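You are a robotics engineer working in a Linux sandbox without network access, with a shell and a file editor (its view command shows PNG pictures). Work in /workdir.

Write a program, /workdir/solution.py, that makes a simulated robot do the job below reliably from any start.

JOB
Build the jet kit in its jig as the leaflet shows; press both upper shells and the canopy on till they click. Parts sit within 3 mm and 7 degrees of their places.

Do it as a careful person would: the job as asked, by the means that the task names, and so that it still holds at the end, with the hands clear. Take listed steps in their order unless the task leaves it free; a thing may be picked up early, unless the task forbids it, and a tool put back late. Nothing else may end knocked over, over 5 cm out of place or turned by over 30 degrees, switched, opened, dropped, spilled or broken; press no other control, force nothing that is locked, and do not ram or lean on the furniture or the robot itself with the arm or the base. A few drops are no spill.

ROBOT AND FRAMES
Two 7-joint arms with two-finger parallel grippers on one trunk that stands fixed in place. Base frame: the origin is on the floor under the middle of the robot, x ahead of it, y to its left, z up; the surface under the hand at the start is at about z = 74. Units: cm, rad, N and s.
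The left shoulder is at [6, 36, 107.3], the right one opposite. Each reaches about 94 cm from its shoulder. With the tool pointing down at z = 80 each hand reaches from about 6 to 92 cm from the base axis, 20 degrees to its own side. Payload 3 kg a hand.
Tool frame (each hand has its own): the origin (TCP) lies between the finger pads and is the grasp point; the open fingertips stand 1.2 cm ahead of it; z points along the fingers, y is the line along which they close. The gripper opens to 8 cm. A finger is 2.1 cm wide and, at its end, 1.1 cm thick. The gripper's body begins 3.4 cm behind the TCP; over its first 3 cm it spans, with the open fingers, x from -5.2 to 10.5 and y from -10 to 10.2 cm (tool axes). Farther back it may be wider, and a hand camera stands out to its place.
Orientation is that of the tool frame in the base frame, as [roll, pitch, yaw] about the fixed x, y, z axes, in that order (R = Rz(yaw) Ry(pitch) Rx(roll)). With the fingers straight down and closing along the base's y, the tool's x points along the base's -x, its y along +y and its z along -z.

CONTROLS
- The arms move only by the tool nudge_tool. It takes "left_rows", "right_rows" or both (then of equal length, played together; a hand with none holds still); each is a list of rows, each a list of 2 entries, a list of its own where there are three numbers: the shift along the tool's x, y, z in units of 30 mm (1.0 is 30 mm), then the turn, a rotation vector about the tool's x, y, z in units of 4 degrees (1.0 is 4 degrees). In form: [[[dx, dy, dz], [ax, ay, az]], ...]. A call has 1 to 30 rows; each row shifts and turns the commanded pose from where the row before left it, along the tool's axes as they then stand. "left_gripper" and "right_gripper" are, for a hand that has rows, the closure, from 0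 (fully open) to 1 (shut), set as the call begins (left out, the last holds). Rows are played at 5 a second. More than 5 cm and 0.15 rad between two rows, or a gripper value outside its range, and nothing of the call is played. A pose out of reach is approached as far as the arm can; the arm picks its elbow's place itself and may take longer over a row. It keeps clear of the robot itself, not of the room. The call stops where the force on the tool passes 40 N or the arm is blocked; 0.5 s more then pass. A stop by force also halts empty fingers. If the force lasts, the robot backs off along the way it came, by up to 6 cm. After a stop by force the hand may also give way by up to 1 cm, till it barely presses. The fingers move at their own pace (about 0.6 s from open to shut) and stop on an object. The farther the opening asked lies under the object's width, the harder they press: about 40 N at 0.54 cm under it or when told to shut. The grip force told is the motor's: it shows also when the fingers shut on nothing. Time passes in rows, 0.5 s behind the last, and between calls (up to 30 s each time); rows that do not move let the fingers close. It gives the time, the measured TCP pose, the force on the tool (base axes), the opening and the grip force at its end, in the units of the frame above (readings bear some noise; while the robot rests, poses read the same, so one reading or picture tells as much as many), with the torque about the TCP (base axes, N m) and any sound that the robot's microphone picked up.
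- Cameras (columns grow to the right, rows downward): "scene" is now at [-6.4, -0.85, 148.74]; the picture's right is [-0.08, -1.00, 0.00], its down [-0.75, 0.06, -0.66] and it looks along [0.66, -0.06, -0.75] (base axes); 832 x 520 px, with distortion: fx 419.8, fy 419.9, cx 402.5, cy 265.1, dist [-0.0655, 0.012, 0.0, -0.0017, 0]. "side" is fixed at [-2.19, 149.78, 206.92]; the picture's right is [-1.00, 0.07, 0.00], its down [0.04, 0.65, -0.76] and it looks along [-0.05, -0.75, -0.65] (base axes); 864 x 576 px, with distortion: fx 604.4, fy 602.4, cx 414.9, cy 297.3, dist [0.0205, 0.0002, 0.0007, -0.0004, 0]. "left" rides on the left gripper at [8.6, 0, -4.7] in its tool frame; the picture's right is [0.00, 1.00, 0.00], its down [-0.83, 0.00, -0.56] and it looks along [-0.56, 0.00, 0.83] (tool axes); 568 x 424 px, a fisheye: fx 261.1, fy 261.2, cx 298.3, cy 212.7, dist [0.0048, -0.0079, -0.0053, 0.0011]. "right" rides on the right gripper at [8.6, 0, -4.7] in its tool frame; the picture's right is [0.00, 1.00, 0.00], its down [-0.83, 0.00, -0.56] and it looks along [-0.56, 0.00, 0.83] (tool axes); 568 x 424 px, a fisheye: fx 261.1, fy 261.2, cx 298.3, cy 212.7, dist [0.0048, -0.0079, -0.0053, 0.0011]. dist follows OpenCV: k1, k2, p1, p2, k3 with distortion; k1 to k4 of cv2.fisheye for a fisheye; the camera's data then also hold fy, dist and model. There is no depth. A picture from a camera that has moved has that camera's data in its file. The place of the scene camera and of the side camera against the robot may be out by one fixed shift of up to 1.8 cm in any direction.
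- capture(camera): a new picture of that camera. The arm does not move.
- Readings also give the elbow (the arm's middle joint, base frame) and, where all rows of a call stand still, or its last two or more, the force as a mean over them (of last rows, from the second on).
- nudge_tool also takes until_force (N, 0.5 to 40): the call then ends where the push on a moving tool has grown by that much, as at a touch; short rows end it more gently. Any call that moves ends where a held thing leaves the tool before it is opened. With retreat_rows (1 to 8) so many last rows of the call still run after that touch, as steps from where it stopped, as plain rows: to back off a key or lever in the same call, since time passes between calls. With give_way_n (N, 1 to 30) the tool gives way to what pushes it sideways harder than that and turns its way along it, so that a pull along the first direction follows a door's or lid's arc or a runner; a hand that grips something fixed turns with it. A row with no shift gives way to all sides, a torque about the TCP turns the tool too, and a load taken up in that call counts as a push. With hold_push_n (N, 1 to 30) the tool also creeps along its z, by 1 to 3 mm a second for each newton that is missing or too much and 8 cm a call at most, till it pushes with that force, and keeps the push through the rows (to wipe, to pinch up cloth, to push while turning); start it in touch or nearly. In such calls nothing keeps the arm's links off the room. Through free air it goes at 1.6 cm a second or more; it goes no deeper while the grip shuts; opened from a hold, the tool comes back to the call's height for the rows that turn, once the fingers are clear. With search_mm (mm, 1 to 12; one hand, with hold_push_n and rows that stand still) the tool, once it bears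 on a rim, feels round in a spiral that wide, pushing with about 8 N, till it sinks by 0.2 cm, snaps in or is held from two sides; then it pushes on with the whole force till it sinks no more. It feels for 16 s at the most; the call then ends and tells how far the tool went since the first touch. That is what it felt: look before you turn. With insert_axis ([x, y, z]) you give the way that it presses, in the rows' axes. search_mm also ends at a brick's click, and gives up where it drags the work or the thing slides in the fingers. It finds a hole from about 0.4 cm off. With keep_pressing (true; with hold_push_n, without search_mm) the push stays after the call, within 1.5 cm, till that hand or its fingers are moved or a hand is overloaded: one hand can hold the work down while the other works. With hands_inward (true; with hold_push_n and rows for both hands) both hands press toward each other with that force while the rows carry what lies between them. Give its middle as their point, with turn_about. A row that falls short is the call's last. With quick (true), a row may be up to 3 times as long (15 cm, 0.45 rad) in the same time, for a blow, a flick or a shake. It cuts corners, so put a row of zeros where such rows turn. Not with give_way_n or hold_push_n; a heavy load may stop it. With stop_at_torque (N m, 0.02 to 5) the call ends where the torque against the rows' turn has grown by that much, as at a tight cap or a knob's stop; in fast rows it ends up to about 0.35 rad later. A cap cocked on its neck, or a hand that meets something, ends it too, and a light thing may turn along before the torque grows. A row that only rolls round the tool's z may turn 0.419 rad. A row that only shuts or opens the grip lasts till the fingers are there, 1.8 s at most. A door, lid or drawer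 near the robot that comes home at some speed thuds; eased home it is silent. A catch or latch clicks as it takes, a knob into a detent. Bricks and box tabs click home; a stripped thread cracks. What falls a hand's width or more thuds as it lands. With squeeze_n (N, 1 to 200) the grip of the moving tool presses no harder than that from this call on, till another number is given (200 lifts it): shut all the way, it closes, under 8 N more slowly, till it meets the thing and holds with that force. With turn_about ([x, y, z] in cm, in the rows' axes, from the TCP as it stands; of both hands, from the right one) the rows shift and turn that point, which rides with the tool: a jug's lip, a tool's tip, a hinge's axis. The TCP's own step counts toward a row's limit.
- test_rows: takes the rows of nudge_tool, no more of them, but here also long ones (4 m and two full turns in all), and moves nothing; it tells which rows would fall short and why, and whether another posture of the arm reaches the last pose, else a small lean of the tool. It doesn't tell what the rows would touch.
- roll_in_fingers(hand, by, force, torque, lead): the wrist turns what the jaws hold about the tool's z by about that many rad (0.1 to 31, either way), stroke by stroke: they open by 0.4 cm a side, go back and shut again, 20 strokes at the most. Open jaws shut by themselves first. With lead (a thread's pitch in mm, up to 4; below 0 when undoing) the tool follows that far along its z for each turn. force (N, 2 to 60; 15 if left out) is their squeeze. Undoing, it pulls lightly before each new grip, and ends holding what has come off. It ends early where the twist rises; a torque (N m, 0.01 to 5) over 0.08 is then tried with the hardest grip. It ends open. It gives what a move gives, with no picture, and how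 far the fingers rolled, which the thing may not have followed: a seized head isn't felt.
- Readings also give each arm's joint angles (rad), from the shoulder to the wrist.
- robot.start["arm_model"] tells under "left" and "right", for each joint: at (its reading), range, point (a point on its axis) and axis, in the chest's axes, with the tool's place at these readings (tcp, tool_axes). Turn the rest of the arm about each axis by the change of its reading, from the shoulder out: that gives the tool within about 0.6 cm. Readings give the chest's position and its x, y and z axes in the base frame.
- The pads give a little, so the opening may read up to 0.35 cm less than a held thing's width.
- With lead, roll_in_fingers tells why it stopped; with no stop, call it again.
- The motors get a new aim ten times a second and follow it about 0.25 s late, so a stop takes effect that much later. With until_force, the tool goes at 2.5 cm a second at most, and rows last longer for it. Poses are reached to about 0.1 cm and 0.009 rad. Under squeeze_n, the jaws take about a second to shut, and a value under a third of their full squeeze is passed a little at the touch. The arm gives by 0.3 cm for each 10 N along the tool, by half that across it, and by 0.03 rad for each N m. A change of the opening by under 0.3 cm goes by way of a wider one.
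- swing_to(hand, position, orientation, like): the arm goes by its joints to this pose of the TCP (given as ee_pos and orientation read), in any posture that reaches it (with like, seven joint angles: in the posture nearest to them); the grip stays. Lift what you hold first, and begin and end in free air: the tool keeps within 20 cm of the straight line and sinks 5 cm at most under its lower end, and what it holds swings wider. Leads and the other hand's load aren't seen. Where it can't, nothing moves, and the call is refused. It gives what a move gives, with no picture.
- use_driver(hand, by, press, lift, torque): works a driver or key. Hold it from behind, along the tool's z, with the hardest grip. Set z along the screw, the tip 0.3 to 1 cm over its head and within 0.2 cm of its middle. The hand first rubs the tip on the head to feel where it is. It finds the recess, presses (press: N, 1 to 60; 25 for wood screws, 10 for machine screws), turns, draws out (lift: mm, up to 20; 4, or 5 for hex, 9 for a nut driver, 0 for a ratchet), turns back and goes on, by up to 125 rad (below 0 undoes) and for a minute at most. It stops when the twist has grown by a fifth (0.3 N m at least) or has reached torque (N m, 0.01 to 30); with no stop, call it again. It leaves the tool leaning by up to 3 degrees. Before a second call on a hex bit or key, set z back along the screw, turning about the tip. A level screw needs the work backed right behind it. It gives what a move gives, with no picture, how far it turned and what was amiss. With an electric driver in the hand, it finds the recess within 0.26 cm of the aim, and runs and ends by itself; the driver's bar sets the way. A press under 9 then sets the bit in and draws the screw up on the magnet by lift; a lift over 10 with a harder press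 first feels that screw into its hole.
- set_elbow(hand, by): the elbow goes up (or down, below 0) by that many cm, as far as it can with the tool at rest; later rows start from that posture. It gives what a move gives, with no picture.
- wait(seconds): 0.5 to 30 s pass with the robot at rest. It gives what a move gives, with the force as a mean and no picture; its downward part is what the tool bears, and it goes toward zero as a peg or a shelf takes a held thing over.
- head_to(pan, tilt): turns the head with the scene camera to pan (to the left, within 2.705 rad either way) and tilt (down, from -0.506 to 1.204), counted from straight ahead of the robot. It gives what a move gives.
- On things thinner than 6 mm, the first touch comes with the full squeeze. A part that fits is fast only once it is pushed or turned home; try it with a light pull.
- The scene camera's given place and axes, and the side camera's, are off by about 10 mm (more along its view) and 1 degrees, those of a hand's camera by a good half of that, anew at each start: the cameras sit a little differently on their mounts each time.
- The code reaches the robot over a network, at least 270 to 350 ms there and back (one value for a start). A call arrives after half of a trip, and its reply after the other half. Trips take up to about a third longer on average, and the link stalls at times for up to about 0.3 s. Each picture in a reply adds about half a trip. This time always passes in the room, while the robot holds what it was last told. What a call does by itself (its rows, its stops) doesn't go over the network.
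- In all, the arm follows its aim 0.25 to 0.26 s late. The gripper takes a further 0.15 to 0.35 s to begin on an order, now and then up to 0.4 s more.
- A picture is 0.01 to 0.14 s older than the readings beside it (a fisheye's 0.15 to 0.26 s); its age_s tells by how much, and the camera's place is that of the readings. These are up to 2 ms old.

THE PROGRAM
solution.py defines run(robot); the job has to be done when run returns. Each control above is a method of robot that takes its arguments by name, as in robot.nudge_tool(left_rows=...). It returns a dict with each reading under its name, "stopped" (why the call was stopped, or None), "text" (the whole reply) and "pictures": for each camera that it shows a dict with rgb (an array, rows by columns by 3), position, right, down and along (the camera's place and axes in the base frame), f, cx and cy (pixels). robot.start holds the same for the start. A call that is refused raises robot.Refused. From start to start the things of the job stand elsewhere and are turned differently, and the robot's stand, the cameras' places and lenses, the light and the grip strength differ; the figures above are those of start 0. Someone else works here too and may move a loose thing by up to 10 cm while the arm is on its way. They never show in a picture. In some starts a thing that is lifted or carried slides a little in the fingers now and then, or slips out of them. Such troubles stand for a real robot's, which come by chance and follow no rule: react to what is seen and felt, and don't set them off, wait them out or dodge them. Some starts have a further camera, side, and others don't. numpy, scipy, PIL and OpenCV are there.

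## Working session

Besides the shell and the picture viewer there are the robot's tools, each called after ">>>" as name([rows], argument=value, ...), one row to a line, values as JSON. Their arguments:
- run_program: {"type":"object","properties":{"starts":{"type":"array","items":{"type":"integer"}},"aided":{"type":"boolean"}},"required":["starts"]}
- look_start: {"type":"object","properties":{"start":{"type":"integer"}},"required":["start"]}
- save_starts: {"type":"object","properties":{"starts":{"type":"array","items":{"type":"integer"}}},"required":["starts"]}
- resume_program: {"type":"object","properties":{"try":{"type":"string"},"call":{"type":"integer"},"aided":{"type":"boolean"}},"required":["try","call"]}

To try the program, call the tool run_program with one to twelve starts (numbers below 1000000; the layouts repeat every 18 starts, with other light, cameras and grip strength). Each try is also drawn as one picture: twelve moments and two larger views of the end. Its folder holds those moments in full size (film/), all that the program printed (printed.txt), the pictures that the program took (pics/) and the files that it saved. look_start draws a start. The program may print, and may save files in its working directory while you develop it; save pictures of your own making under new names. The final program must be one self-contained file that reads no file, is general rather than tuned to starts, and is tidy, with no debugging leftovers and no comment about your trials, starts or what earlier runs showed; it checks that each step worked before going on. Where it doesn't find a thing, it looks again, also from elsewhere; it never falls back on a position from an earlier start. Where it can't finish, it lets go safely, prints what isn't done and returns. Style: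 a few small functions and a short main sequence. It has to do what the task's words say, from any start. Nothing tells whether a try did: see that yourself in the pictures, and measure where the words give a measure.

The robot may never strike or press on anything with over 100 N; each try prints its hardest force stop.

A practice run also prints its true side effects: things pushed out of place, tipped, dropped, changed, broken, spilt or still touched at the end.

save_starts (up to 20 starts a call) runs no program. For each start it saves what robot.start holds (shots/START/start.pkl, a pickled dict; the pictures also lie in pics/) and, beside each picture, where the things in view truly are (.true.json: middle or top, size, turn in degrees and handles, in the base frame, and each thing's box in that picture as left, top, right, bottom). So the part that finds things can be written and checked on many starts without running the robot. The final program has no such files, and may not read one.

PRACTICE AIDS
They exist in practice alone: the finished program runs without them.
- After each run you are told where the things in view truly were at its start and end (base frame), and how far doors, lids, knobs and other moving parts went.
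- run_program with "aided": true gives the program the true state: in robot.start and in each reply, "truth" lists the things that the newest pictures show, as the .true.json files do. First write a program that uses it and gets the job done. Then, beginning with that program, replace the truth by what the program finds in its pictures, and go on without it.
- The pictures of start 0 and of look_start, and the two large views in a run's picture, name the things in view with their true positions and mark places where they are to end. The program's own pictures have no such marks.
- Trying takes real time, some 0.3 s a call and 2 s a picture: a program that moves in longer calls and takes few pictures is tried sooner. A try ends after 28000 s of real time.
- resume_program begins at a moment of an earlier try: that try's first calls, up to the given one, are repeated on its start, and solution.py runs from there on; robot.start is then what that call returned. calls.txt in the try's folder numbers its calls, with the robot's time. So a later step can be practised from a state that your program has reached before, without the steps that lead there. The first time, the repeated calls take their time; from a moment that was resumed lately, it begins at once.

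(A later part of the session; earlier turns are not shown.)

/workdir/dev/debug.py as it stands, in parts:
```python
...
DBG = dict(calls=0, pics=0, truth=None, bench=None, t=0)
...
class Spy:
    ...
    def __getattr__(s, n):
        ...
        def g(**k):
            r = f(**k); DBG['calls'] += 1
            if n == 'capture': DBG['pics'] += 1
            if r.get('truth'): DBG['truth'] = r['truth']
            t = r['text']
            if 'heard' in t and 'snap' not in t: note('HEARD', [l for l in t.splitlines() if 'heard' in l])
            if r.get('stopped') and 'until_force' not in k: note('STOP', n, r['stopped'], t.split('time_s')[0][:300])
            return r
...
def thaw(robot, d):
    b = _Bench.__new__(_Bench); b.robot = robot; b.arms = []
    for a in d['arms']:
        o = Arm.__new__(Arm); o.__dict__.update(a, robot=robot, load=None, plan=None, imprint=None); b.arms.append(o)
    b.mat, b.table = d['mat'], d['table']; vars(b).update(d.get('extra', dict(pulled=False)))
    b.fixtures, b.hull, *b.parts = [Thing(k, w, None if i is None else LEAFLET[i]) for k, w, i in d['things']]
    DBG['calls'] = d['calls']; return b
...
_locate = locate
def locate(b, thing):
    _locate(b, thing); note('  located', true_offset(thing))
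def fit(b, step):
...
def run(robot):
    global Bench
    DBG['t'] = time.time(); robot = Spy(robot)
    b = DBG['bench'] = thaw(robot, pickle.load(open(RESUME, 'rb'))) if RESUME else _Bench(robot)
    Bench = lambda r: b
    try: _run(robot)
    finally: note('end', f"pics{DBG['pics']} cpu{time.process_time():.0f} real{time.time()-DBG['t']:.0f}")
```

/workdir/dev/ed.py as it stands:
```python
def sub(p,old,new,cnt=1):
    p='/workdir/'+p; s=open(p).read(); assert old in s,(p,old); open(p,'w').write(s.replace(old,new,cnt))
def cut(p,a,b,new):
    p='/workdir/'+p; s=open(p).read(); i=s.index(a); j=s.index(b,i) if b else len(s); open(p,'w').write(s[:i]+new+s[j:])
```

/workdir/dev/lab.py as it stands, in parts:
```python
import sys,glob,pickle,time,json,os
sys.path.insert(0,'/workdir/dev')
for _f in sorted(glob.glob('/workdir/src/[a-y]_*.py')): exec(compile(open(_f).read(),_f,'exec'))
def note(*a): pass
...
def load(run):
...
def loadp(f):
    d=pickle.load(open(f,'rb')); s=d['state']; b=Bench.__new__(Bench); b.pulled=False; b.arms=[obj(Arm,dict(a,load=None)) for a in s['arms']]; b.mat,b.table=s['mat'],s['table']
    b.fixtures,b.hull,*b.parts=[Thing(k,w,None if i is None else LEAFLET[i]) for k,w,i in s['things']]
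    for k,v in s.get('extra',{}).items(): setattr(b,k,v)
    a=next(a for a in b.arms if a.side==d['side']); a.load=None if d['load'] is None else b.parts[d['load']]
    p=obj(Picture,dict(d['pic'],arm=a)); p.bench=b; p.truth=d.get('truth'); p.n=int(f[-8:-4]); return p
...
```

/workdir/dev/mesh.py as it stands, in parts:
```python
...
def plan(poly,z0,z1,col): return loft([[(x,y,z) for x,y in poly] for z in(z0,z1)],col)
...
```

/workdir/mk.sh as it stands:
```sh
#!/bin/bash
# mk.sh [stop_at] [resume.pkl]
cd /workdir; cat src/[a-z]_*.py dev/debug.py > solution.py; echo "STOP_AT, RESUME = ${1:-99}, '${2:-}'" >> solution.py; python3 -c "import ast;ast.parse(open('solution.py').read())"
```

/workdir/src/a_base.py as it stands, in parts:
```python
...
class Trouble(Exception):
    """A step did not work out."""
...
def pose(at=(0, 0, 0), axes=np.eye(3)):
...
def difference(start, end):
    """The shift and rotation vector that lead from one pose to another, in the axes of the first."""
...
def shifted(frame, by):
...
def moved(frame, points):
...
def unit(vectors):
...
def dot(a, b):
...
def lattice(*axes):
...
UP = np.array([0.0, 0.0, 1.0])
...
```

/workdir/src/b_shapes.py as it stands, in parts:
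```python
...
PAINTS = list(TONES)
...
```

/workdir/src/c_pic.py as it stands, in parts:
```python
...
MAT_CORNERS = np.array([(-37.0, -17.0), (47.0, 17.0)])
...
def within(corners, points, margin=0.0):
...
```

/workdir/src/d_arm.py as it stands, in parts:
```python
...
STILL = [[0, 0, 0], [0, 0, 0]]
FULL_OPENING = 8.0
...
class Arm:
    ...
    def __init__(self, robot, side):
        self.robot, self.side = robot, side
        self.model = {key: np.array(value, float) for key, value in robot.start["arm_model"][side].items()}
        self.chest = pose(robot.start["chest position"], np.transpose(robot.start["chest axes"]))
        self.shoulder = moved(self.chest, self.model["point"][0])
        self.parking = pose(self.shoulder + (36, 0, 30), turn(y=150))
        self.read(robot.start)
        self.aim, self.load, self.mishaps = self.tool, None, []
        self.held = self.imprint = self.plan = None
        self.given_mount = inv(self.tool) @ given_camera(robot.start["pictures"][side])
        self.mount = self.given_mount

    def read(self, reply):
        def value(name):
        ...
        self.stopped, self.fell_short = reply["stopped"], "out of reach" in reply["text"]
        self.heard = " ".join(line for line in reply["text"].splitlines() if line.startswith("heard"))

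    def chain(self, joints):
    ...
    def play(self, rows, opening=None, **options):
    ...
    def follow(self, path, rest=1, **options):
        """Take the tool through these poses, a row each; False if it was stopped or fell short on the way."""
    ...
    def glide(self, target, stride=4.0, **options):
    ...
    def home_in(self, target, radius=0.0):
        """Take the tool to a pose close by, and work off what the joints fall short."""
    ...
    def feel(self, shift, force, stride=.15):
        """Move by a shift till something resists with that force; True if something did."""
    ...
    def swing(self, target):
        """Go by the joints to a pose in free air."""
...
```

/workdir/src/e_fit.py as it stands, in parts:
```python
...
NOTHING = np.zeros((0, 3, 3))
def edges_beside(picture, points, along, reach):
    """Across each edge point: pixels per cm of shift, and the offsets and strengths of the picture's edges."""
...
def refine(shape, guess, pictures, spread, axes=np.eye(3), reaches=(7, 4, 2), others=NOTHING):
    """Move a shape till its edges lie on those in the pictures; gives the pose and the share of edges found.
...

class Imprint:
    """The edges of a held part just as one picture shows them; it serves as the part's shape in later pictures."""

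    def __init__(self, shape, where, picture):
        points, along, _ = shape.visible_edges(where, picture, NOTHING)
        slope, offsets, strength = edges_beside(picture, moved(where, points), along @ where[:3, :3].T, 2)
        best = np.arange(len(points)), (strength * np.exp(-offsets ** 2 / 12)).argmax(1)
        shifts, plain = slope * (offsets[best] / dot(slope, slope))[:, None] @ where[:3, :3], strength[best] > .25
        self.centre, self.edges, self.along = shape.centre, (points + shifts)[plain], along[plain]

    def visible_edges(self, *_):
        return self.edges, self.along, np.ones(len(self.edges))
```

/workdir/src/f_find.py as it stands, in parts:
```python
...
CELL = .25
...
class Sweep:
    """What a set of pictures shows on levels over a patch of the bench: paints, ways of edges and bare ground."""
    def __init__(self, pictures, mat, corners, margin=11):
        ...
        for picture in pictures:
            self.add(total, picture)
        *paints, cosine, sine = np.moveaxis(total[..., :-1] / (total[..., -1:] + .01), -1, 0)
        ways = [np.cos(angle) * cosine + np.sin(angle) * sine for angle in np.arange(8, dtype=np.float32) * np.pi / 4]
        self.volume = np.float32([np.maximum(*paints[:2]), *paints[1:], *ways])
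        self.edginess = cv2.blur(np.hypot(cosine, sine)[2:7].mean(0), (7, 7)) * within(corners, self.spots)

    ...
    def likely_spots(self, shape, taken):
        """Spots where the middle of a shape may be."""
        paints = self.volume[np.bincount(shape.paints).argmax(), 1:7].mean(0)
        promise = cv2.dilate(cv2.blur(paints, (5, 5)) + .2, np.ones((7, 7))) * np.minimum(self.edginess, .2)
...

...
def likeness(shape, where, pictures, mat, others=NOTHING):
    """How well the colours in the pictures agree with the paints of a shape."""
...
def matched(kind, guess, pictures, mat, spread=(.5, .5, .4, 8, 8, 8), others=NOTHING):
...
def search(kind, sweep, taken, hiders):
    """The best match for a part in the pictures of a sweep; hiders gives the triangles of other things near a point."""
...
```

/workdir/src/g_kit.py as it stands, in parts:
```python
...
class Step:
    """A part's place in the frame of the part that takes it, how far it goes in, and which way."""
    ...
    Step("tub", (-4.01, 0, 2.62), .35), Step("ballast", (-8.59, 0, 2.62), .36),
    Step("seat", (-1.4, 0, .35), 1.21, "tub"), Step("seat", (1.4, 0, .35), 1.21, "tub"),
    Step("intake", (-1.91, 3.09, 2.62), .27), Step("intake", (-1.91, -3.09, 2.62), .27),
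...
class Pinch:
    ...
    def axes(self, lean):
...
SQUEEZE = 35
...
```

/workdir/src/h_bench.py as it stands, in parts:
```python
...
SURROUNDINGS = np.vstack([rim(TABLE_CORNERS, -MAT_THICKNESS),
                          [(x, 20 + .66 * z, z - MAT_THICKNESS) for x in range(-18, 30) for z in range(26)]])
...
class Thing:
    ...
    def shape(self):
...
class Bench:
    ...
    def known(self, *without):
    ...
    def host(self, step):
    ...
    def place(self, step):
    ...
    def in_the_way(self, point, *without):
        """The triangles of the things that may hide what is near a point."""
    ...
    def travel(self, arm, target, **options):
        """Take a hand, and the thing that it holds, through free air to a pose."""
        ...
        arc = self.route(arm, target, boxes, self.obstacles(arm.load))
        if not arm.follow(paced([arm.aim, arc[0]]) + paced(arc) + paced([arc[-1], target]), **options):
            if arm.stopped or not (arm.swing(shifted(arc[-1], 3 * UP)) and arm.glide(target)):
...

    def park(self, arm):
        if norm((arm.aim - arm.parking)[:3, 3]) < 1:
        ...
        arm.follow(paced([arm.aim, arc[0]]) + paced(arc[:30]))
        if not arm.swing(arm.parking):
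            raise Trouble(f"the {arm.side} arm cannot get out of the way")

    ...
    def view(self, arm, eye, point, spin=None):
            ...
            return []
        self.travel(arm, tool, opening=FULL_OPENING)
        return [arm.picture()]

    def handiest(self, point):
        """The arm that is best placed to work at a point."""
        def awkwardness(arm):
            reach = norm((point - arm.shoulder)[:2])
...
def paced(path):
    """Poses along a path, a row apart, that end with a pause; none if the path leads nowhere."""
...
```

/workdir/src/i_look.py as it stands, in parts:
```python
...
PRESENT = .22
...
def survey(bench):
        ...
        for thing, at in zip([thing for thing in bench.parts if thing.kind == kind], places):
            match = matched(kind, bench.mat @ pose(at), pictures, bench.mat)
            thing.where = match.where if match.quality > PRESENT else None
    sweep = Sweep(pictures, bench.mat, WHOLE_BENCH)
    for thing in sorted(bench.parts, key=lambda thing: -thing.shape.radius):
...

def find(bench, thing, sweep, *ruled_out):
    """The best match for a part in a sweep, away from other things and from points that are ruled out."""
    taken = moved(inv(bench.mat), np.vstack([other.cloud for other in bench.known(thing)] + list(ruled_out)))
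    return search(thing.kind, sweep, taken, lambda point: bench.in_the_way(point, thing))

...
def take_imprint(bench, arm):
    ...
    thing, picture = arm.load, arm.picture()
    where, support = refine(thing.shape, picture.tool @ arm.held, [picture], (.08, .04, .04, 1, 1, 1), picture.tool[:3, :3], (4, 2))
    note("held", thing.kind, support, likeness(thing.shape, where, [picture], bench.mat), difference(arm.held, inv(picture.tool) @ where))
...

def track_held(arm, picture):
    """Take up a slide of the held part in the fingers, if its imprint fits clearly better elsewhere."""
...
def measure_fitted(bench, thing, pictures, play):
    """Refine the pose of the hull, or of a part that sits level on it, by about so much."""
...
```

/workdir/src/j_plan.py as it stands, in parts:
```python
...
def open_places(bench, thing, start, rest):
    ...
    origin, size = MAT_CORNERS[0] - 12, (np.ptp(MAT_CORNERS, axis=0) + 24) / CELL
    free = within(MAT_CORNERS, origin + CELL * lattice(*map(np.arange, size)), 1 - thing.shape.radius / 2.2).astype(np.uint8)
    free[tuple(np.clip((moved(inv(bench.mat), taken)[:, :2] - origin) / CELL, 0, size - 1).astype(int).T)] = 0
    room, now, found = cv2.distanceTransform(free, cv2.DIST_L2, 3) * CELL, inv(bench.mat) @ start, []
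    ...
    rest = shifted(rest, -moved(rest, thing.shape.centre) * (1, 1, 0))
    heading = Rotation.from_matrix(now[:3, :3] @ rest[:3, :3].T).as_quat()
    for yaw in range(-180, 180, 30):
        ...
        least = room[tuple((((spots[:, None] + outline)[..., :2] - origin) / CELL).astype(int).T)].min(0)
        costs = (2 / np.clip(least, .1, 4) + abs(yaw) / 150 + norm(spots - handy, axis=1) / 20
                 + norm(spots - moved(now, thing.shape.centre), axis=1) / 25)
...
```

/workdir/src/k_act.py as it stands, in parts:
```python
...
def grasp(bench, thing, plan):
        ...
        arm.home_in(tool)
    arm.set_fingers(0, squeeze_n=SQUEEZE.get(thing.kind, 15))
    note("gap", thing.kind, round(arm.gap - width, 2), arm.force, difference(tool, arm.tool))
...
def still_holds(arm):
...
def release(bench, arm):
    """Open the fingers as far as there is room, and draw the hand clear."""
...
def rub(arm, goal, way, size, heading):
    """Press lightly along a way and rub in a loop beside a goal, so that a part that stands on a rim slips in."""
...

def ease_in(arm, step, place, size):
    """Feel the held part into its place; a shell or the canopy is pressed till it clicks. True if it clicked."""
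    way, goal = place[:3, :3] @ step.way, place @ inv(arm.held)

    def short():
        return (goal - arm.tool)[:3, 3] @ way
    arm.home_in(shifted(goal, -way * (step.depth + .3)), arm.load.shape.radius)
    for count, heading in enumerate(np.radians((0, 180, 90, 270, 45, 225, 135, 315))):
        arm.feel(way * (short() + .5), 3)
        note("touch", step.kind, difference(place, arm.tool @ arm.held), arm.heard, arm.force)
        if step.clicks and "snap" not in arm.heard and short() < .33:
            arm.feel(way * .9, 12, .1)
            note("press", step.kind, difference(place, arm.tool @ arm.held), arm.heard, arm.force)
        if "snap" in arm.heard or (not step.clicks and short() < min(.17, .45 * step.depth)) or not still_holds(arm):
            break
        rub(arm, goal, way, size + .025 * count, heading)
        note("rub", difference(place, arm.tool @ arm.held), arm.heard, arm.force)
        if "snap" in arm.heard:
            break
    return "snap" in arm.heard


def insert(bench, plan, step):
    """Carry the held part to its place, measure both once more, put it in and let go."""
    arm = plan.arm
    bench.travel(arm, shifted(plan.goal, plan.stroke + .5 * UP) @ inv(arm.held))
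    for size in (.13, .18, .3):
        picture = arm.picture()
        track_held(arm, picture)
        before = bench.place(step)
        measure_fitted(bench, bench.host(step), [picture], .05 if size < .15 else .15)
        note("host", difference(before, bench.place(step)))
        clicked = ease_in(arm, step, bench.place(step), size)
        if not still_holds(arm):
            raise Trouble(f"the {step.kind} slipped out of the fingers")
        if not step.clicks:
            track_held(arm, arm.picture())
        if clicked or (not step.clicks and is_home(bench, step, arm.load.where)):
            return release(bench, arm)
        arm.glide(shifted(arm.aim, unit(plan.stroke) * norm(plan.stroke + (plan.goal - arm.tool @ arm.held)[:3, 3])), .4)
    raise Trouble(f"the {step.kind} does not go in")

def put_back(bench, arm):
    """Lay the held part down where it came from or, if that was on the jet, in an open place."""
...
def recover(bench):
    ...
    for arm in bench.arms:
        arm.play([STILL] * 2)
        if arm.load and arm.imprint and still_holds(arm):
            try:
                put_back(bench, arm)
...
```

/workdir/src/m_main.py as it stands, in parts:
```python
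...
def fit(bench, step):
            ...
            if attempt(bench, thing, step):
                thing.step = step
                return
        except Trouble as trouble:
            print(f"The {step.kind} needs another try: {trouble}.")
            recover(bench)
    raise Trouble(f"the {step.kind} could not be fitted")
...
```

View /workdir/v/a.png

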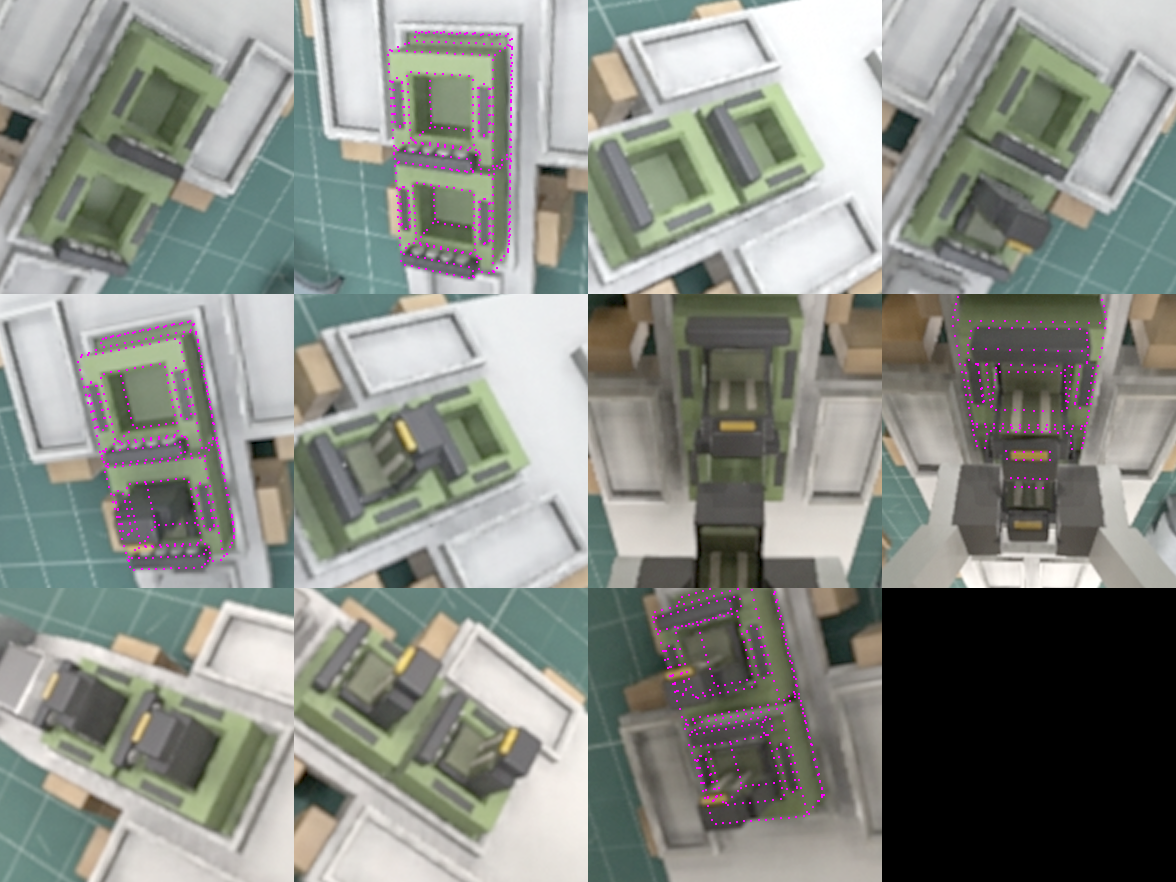

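```bash
cd /workdir && grep -h -i -E "heard|snap|pop" runs/01[1-9]*/printed.txt runs/02[0-4]*/printed.txt | cut -c1-170 | sort | uniq -c | sort -rn | head -20; for r in 018 019 020; do echo == $r; cut -c1-150 runs/${r}_start0/printed.txt | head -42; done
```

```text
      2     travel(b,h,Tm(p,R)); b.go(h,p); return b.snap(h,tag)
      1 674 rub [0.08 -0.05 0.05|0.0 -0.1 -0.0] heard: snap (-1.7 -0.1 4.8)
      1   try (0, 0) [-0.01 -0.01  0.23] heard: snap
      1   try (-0.1, 0, 0) [-0.12 -0.04 -0.02] heard: snap
      1   touch [-0.05 -0.06  0.07] heard: snap
      1   touch [-0.   -0.05  0.24] heard: snap
      1   creep 0.19/1 0.28/2 0.42/2heard: pop [-0.42 -0.06  0.1 ]
      1    rub 0.15 [ 0.07  0.08 -0.05] [-1.0, 1.3, 4.1] 6.5 heard: snap 
      1     safe(job,b,R,'starboard kit wing',Tm([66.0,-39.83,76.74],yaw=-90),grasp([1.7,4.2,.7],-109,-12),7.2,Tm([5.39,4.3,3.76]),3.9,ax=(-1,0,0),sq=25,back=1.5,after=lambda:(cr
== 018
fin 0
pick [-0.02  0.    0.01] gap 0.27 24.5 [0.4, -0.1, 0.4] 
  touch [-0.05  0.05  0.13] 
  creep 0.02/2 0.05/6 [-0.04 -0.05 -0.05]
  open 0.78 [0.7, -0.1, -0.9] 
  true [16.3  2.6  8.3] -90.0 0
fin 31
pick [ 0.02  0.12 -0.03] gap 0.28 24.7 [0.2, -0.5, -0.6] 
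  touch [-0.08  0.05  0.84] 
   rub 0.15 [-0.1   0.08  0.08] [0.7, 2.3, 1.3] 5.4  
  creep 0.01/4 0.03/8 [ 0.05 -0.04 -0.03]
  open 0.75 [0.7, 0.7, 0.0] 
  true [16.3 -2.5  8.3] -90.0 0
  true [16.3  2.7  8.3] -90.0 0
canopy call 57
pick [ 0.02  0.01 -0.01] gap 2.4 12.3 [-0.4, -0.3, 2.9] 
  touch [-0.05 -0.06  0.07] heard: snap
  creep 0.00/1 0.00/5 0.01/9 0.02/11 [ 0.01 -0.04 -0.02]
  open 2.88 [0.4, 0.8, -0.2] 
94
== 019
exhaust nozzle call 0
pick [ 0.   -0.03  0.02] gap 2.12 23.6 [0.5, 0.3, 0.3] 
  touch [0.   0.04 0.01] 
  creep 0.00/3 0.01/5 [0.01 0.01 0.03]
  open 2.61 [0.1, 0.0, 0.4] 
  true [20.3  1.6  3.7] 1.0 90
exhaust nozzle call 25
pick [0.04 0.04 0.01] gap 2.11 23.8 [0.1, -0.6, 0.1] 
  touch [-0.04 -0.    0.01] 
  creep 0.04/4 0.04/6 [0.03 0.04 0.09]
  open 2.6 [-0.3, 0.9, 0.4] 
  true [20.2  1.9  3.7] 1.0 90
  true [20.2 -1.4  3.7] 1.0 90
nose cone call 53
pick [-0.01  0.03 -0.01] gap 3.22 22.8 [2.5, 0.5, 2.2] 
  touch [0.01 0.09 0.02] 
  creep 0.01/4 0.02/7 [ 0.02 -0.02  0.  ]
  open 3.73 [0.3, -1.0, 0.3] 
  true [-13.    0.1   3.2] 166.0 90
starboard kit wing call 76
pick [-0.03  0.09  0.  ] gap 6.19 22.3 [-0.2, -0.8, 0.1] 
REFUSED [79.4  -7.09 92.  ] 1.49 [ 0.302  1.229  0.139  0.475  0.002  1.574 -2.45 ] it found no way there; nothing moved
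Traceback (most recent call last):
  File "solution.py", line 190, in run
    safe(job,b,R,'starboard kit wing',Tm([66.0,-39.83,76.74],yaw=-90),grasp([1.7,4.2,.7],-109,-12),7.2,Tm([5.39,4.3,3.76]),3.9,ax=(-1,0,0),sq=25,back=
    ~~~~^^^^^^^^^^^^^^^^^^^^^^^^^^^^^^^^^^^^^^^^^^^^^^^^^^^^^^^^^^^^^^^^^^^^^^^^^^^^^^^^^^^^^^^^^^^^^^^^^^^^^^^^^^^^^^^^^^^^^^^^^^^^^^^^^^^^^^^^^^^^^^
  File "solution.py", line 185, in safe
    try: f(*a,**k)
         ~^^^^^^^^
  File "solution.py", line 122, in job
    insert(b,h,D,ax,eng,**k)
    ~~~~~~^^^^^^^^^^^^^^^^^^
  File "solution.py", line 157, in insert
    if np.linalg.norm(b.cmd[h][0]-p)>4: travel(b,h,Tm(p-ax*(eng+back),R),92); b.go(h,p-ax*(eng+back),step=3)
                                        ~~~~~~^^^^^^^^^^^^^^^^^^^^^^^^^^^^^^
  File "solution.py", line 74, in travel
    assert b.swing(h,[p[0],p[1],max(up,p[2])],T[:3,:3])
           ~~~~~~~^^^^^^^^^^^^^^^^^^^^^^^^^^^^^^^^^^^^^
== 020
starboard kit wing call 1
pick [-0.11  0.03  0.09] gap 6.07 23.3 [-0.3, -1.5, 0.0] 
  touch [-0.02  3.66  0.1 ] 
   rub 0.15 [-0.07  3.64  0.12] [4.2, 0.3, -0.1] 5.6  
   rub 0.25 [-0.12  2.89  0.01] [-0.1, 0.2, -0.4] 5.9  
  touch [-0.08  1.73  0.13] 
   rub 0.15 [-0.09  0.11  0.09] [-0.5, 2.4, -0.2] 8.8  
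  creep 0.19/1 0.28/2 0.42/2heard: pop [-0.42 -0.06  0.1 ]
  open 6.56 [0.4, -0.3, -0.5] 
  true [ 6.5 10.1  3.1] -90.0 3
port kit wing call 28
pick [0.07 0.02 0.04] gap 5.93 23.6 [-1.1, 3.0, 6.6] 
  touch [-0.03  0.09  0.06] 
  creep 0.04/5 [ 0.04  0.   -0.01]
  open 6.4 [-0.3, 0.1, 0.3] 
  true [ 6.4 -9.8  3.4] -89.0 1
REFUSED [69.965 -3.    92.278] 2.65 [0.322 1.232 0.284 0.475 0.002 1.935 0.493] it found no way there; nothing moved
Traceback (most recent call last):
  File "solution.py", line 189, in run
    view(b,R,[65.5,-3,79],22,0,0,'end'); view(b,R,[65.5,-3,79],22,0,50,'end'); view(b,R,[65.5,-6,79],18,90,60,'end')
    ~~~~^^^^^^^^^^^^^^^^^^^^^^^^^^^^^^^
  File "solution.py", line 93, in view
    travel(b,h,Tm(p,R)); b.go(h,p); return b.snap(h,tag)
    ~~~~~~^^^^^^^^^^^^^
  File "solution.py", line 74, in travel
    assert b.swing(h,[p[0],p[1],max(up,p[2])],T[:3,:3])
           ~~~~~~~^^^^^^^^^^^^^^^^^^^^^^^^^^^^^^^^^^^^^
AssertionError
```

```bash
cd /workdir
cat > /tmp/e2.py <<'E'
import sys; sys.path.insert(0,'/workdir/dev')
from ed import sub,cut
p='src/g_kit.py'
sub(p,'Step("seat", (-1.4, 0, .35), 1.21, "tub"), Step("seat", (1.4, 0, .35), 1.21, "tub")','Step("seat", (-1.28, 0, .37), 1.4, "tub"), Step("seat", (1.52, 0, .37), 1.4, "tub")')
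p='src/e_fit.py'
cut(p,'class Imprint:',None,'''class Imprint:
    """The edges of a held part just as one picture shows them; it serves as the part's shape in later pictures."""

    def __init__(self, shape, where, picture):
        self.seen, self.support = refine(shape, where, [picture], (.08, .04, .04, 1, 1, 1), picture.tool[:3, :3], (4, 2))
        points, along, _ = shape.visible_edges(self.seen, picture, NOTHING)
        points, along = moved(self.seen, points), along @ self.seen[:3, :3].T
        slope, offsets, strength = edges_beside(picture, points, along, 2)
        best = np.arange(len(points)), (strength * np.exp(-offsets ** 2 / 12)).argmax(1)
        points, plain = points + slope * (offsets[best] / dot(slope, slope))[:, None], strength[best] > .25
        self.centre, self.edges, self.along = shape.centre, moved(inv(where), points[plain]), along[plain] @ where[:3, :3]

    def visible_edges(self, *_):
        return self.edges, self.along, np.ones(len(self.edges))
''')
p='src/h_bench.py'
cut(p,'        if not arm.follow(paced([arm.aim, arc[0]]) + paced(arc) +','    def park','''        if arm.follow(paced([arm.aim, arc[0]]) + paced(arc) + paced([arc[-1], target]), **options):
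            return
        if not arm.stopped:
            arm.glide(self.aloft(arm.aim))
        if arm.stopped or not (arm.swing(self.aloft(target)) and arm.glide(target)):
            arm.mishaps.append(target)
            raise Trouble(f"the {arm.side} hand did not get through")

    def aloft(self, tool):
        return shifted(tool, UP * max(0, self.mat[2, 3] + 22 - tool[2, 3]))

''')
sub(p,'''        if not arm.swing(arm.parking):
''','''        if not arm.swing(arm.parking) and not (arm.glide(shifted(arm.aim, 10 * UP)) and arm.swing(arm.parking)):
''')
sub(p,'''        self.travel(arm, tool, opening=FULL_OPENING)
        return [arm.picture()]
''','''        try:
            self.travel(arm, tool, opening=FULL_OPENING)
        except Trouble:
            return []
        return [arm.picture()]
''')
p='src/i_look.py'
cut(p,'''            match = matched(kind, bench.mat @ pose(at), pictures''','    sweep = Sweep(pictures, bench.mat, WHOLE','''            thing.where = bench.mat @ pose(at)
''')
sub(p,'''    taken = moved(inv(bench.mat), np.vstack([other.cloud for other in bench.known(thing)] + list(ruled_out)))
    return search(thing.kind, sweep, taken, lambda point: bench.in_the_way(point, thing))''','''    taken = np.vstack([moved(bench.table, SURROUNDINGS), *(other.cloud for other in bench.known(thing)), *ruled_out])
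    return search(thing.kind, sweep, moved(inv(bench.mat), taken), lambda point: bench.in_the_way(point, thing))''')
cut(p,'''    where, support = refine(thing.shape, picture.tool @ arm.held, [picture], (.08''','def track_held','''    imprint = Imprint(thing.shape, picture.tool @ arm.held, picture)
    note("held", thing.kind, imprint.support, likeness(thing.shape, imprint.seen, [picture], bench.mat), difference(arm.held, inv(picture.tool) @ imprint.seen))
    if imprint.support * likeness(thing.shape, imprint.seen, [picture], bench.mat) < .3 * PRESENT:
        raise Trouble(f"the {thing.kind} does not sit in the fingers as it should")
    arm.imprint = imprint


''')
p='src/j_plan.py'
sub(p,'''    free = within(MAT_CORNERS, origin + CELL * lattice(*map(np.arange, size)), 1 - thing.shape.radius / 2.2).astype(np.uint8)
''','''    free = within(MAT_CORNERS, origin + CELL * lattice(*map(np.arange, size)), -3).astype(np.uint8)
''')
sub(p,'''    heading = Rotation''','''    corners = moved(rest, thing.shape.corners)
    heading = Rotation''')
sub(p,'''        costs = (2 / np.clip(least''','''        least *= within(MAT_CORNERS, spots[:, None] + corners[corners[:, 2] < .2] @ axes.T, .6).all(1)
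        costs = (2 / np.clip(least''')
p='src/k_act.py'
sub(p,'squeeze_n=SQUEEZE.get(thing.kind, 15)','squeeze_n=SQUEEZE')
cut(p,'def ease_in','def put_back','''def ease_in(arm, step, place, size):
    """Feel the held part into its place; a shell or the canopy is pressed till it clicks. True once it is home."""
    way, goal = place[:3, :3] @ step.way, place @ inv(arm.held)

    def short():
        return (goal - arm.tool)[:3, 3] @ way
    arm.home_in(shifted(goal, -way * (step.depth + .3)), arm.load.shape.radius)
    arm.clicked = False
    for count in range(5):
        if count:
            rub(arm, goal, way, size + .03 * count, np.radians((0, 180, 90, 270)[count - 1]) + 9 * size)
            note("rub", difference(place, arm.tool @ arm.held), arm.clicked, arm.force)
        arm.feel(way * (short() + .5), 3)
        note("touch", step.kind, difference(place, arm.tool @ arm.held), arm.clicked, arm.force)
        if step.clicks and short() < .33:
            arm.feel(way * .9, 12, .1)
            note("press", step.kind, difference(place, arm.tool @ arm.held), arm.clicked, arm.force)
        if not still_holds(arm):
            raise Trouble(f"the {step.kind} slipped out of the fingers")
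        if arm.clicked if step.clicks else short() < min(.17, .45 * step.depth):
            return True
    return False


def insert(bench, plan, step):
    """Carry the held part to its place, put it in and let go; if it will not go in, the place is measured anew."""
    arm = plan.arm
    bench.travel(arm, shifted(plan.goal, plan.stroke + .5 * UP) @ inv(arm.held))
    for count, size in enumerate((.1, .2)):
        picture = arm.picture()
        track_held(arm, picture)
        if count:
            before = bench.place(step)
            measure_fitted(bench, bench.host(step), [picture], .15)
            note("host", difference(before, bench.place(step)))
        if ease_in(arm, step, bench.place(step), size):
            return release(bench, arm)
        arm.glide(shifted(arm.aim, unit(plan.stroke) * norm(plan.stroke + (plan.goal - arm.tool @ arm.held)[:3, 3])), .4)
    raise Trouble(f"the {step.kind} does not go in")


''')
sub(p,'''        arm.play([STILL] * 2)
''','''        arm.play([STILL] * 2)
        arm.mishaps += [arm.tool] * int(arm.tool[2, 3] < bench.mat[2, 3] + 12)
''')
p='src/d_arm.py'
sub(p,'''        self.heard = " ".join(line for line in reply["text"].splitlines() if line.startswith("heard"))
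''','''        self.clicked |= any(line.startswith("heard") and "snap" in line for line in reply["text"].splitlines())
''')
sub(p,'''        self.read(robot.start)
        self.aim, self.load, self.mishaps = self.tool, None, []
        self.held = self.imprint = self.plan = None
''','''        self.load = self.held = self.imprint = self.plan = None
        self.clicked, self.mishaps = False, []
        self.read(robot.start)
        self.aim = self.tool
''')
p='src/m_main.py'
sub(p,'''                thing.step = step
                return
''','''                thing.step = step
                for arm in bench.arms:
                    arm.mishaps.clear()
                return
''')
p='dev/debug.py'
sub(p,"""            if r.get('stopped') and""","""            if 'out of reach' in t: note('SHORT', [l for l in t.splitlines() if 'out of reach' in l][0][-110:])
            if r.get('stopped') and""")
sub(p,"if 'heard' in t and 'snap' not in t:","if 'heard' in t:")
sub(p,"o.__dict__.update(a, robot=robot,","o.__dict__.update(dict(clicked=False, mishaps=[]) | a, robot=robot,")
sub(p,"""f"pics{DBG['pics']} cpu""","""f"rss{__import__('resource').getrusage(0).ru_maxrss//1024} pics{DBG['pics']} cpu""")
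sub(p,"""    _locate(b, thing); note""","""    _locate(b, thing); note""")
p='dev/lab.py'
sub(p,"dict(a,load=None)","dict(dict(mishaps=[]),**a,load=None)",5)
E
python3 /tmp/e2.py && ./mk.sh && (OMP_NUM_THREADS=1 python3 /tmp/t2.py 18 19 21 22 24 > /tmp/o1 2>&1 & OMP_NUM_THREADS=1 python3 /tmp/t2.py 25 27 28 31 35 > /tmp/o2 2>&1; wait; cat /tmp/o1 /tmp/o2)
```

```text
== 0 (0, 0) | ASIDE 3s r w2.3 c0.8 lean1/0 [-19.7  -3.6] -30 | canopy @[-39. -16.  -0.] VIA 36s l w6.6 c2.7 lean0/6 | nozzle r w2.2 c1.6 lean30/30 r0.28 | nozzle r w2.3 c1.6 lean31/31 r0.05 121s
== 1 (10, 10) | seat @[23.  5.  2.] VIA 16s r w1.4 c0.8 lean1/0 | ASIDE 0s NONE | tailplane @[-38.  13.   0.] VIA 5s l w2.4 c2.4 lean20/24 | rear shell @[11. 12.  2.] VIA 1s NONE | nozzle r w2.2 c1.6 lean30/30 r0.28 | nozzle r w2.3 c1.6 lean31/31 r0.05 | starboard wing @[42.  5.  2.] VIA 2s NONE 73s
== 3 (-15, 5) | intake @[-10. -19.  -0.] VIA 24s r w4.5 c2.9 lean34/38 | ASIDE 3s r w2.3 c1.1 lean12/12 [23.9 -0.4] -24 | nozzle l w2.3 c1.3 lean26/26 r0.23 | nozzle r w2.3 c1.6 lean31/31 r0.05 88s
== 4 (-10, 15) | ASIDE 2s l w2.3 c0.8 lean1/0 [-6.8 12. ] -0 | nozzle l w2.2 c1.6 lean30/30 r0.28 | nozzle l w2.3 c1.6 lean31/31 r0.05 78s
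== 6 (0, 10) | seat @[-21. -19.  -0.] VIA 18s r w1.4 c2.7 lean42/40 | intake @[-40.  16.  -0.] VIA 26s l w2.3 c1.6 lean1/1 | ASIDE 2s l w2.3 c1.1 lean12/12 [-6.8 12. ] -0 | nozzle r w2.2 c1.6 lean30/30 r0.28 | nozzle r w2.3 c1.6 lean31/31 r0.05 101s
== 7 (-10, 0) | ballast @[-3.  6.  1.] VIA 49s l w1.5 c1.0 lean0/0 | ASIDE 4s r w2.3 c0.8 lean1/0 [-2.  11.7] -155 | nozzle r w2.2 c1.6 lean30/30 r0.28 | nozzle r w2.3 c1.6 lean31/31 r0.05 138s
== 9 (10, 0) | intake @[-13.   8.   1.] VIA 6s l w4.5 c2.1 lean12/12 | intake l w4.5 c2.7 lean49/42 r0.25 | ASIDE 0s NONE | tailplane @[-39.  13.   0.] VIA 5s l w2.4 c2.4 lean8/24 | rear shell @[12. 12.  2.] VIA 0s NONE | canopy @[-16.  15.   1.] VIA 1s NONE | nozzle r w2.2 c1.6 lean30/30 r0.28 | nozzle r w2.3 c1.6 lean31/31 r0.05 | starboard wing @[42.  5.  2.] VIA 3s NONE 59s
== 10 (-20, 10) | ASIDE 2s r w2.3 c0.8 lean1/0 [-16.8  11.6] -4 | front shell l w3.9 c1.1 lean30/30 r0.57 | nozzle l w2.2 c1.6 lean30/30 r0.28 | nozzle l w2.3 c1.6 lean31/31 r0.05 65s
== 13 (-20, 15) | ballast @[ 15. -14.   1.] VIA 37s r w1.5 c0.8 lean0/0 | ASIDE 3s r w2.3 c0.8 lean1/0 [-19.7  -3.6] -30 | nozzle l w2.2 c1.6 lean30/30 r0.28 | nozzle l w2.3 c1.6 lean31/31 r0.05 104s
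== 17 (10, 0) | seat @[-17.  17.   1.] VIA 1s NONE | intake @[-5. 13.  1.] VIA 1s NONE | ASIDE 0s NONE | tailplane @[-42.   6.  -0.] VIA 6s l w2.4 c0.8 lean2/6 | rear shell @[11. 11.  2.] VIA 0s NONE | nozzle r w2.2 c1.6 lean30/30 r0.28 | nozzle r w2.3 c1.6 lean31/31 r0.05 | starboard wing @[42.  5.  2.] VIA 3s NONE 44s
```

```bash
cd /workdir && cat > /tmp/e3.py <<'E'
import sys; sys.path.insert(0,'/workdir/dev')
from ed import sub,cut
p='src/f_find.py'
cut(p,'        *paints, cosine, sine = np.moveaxis','        self.edginess','''        total /= total[..., -1:] + .01
        *paints, cosine, sine, _ = np.moveaxis(total, -1, 0)
        ways = [np.float16(np.cos(angle) * cosine + np.sin(angle) * sine) for angle in np.arange(8) * np.pi / 4]
        self.volume = np.stack([np.maximum(*paints[:2]), *paints[1:], *ways], out=np.empty((len(PAINTS) + 8, *sine.shape), np.float16))
''')
sub(p,'1:7].mean(0)','1:7].mean(0, np.float32)')
E
python3 /tmp/e3.py; OMP_NUM_THREADS=1 python3 /tmp/a4.py; ./mk.sh
```

```text
85
18 98
424 12.019110441207886 (23, 12, 568, 280)
0.4550706501732444 424 25.41283655166626
```

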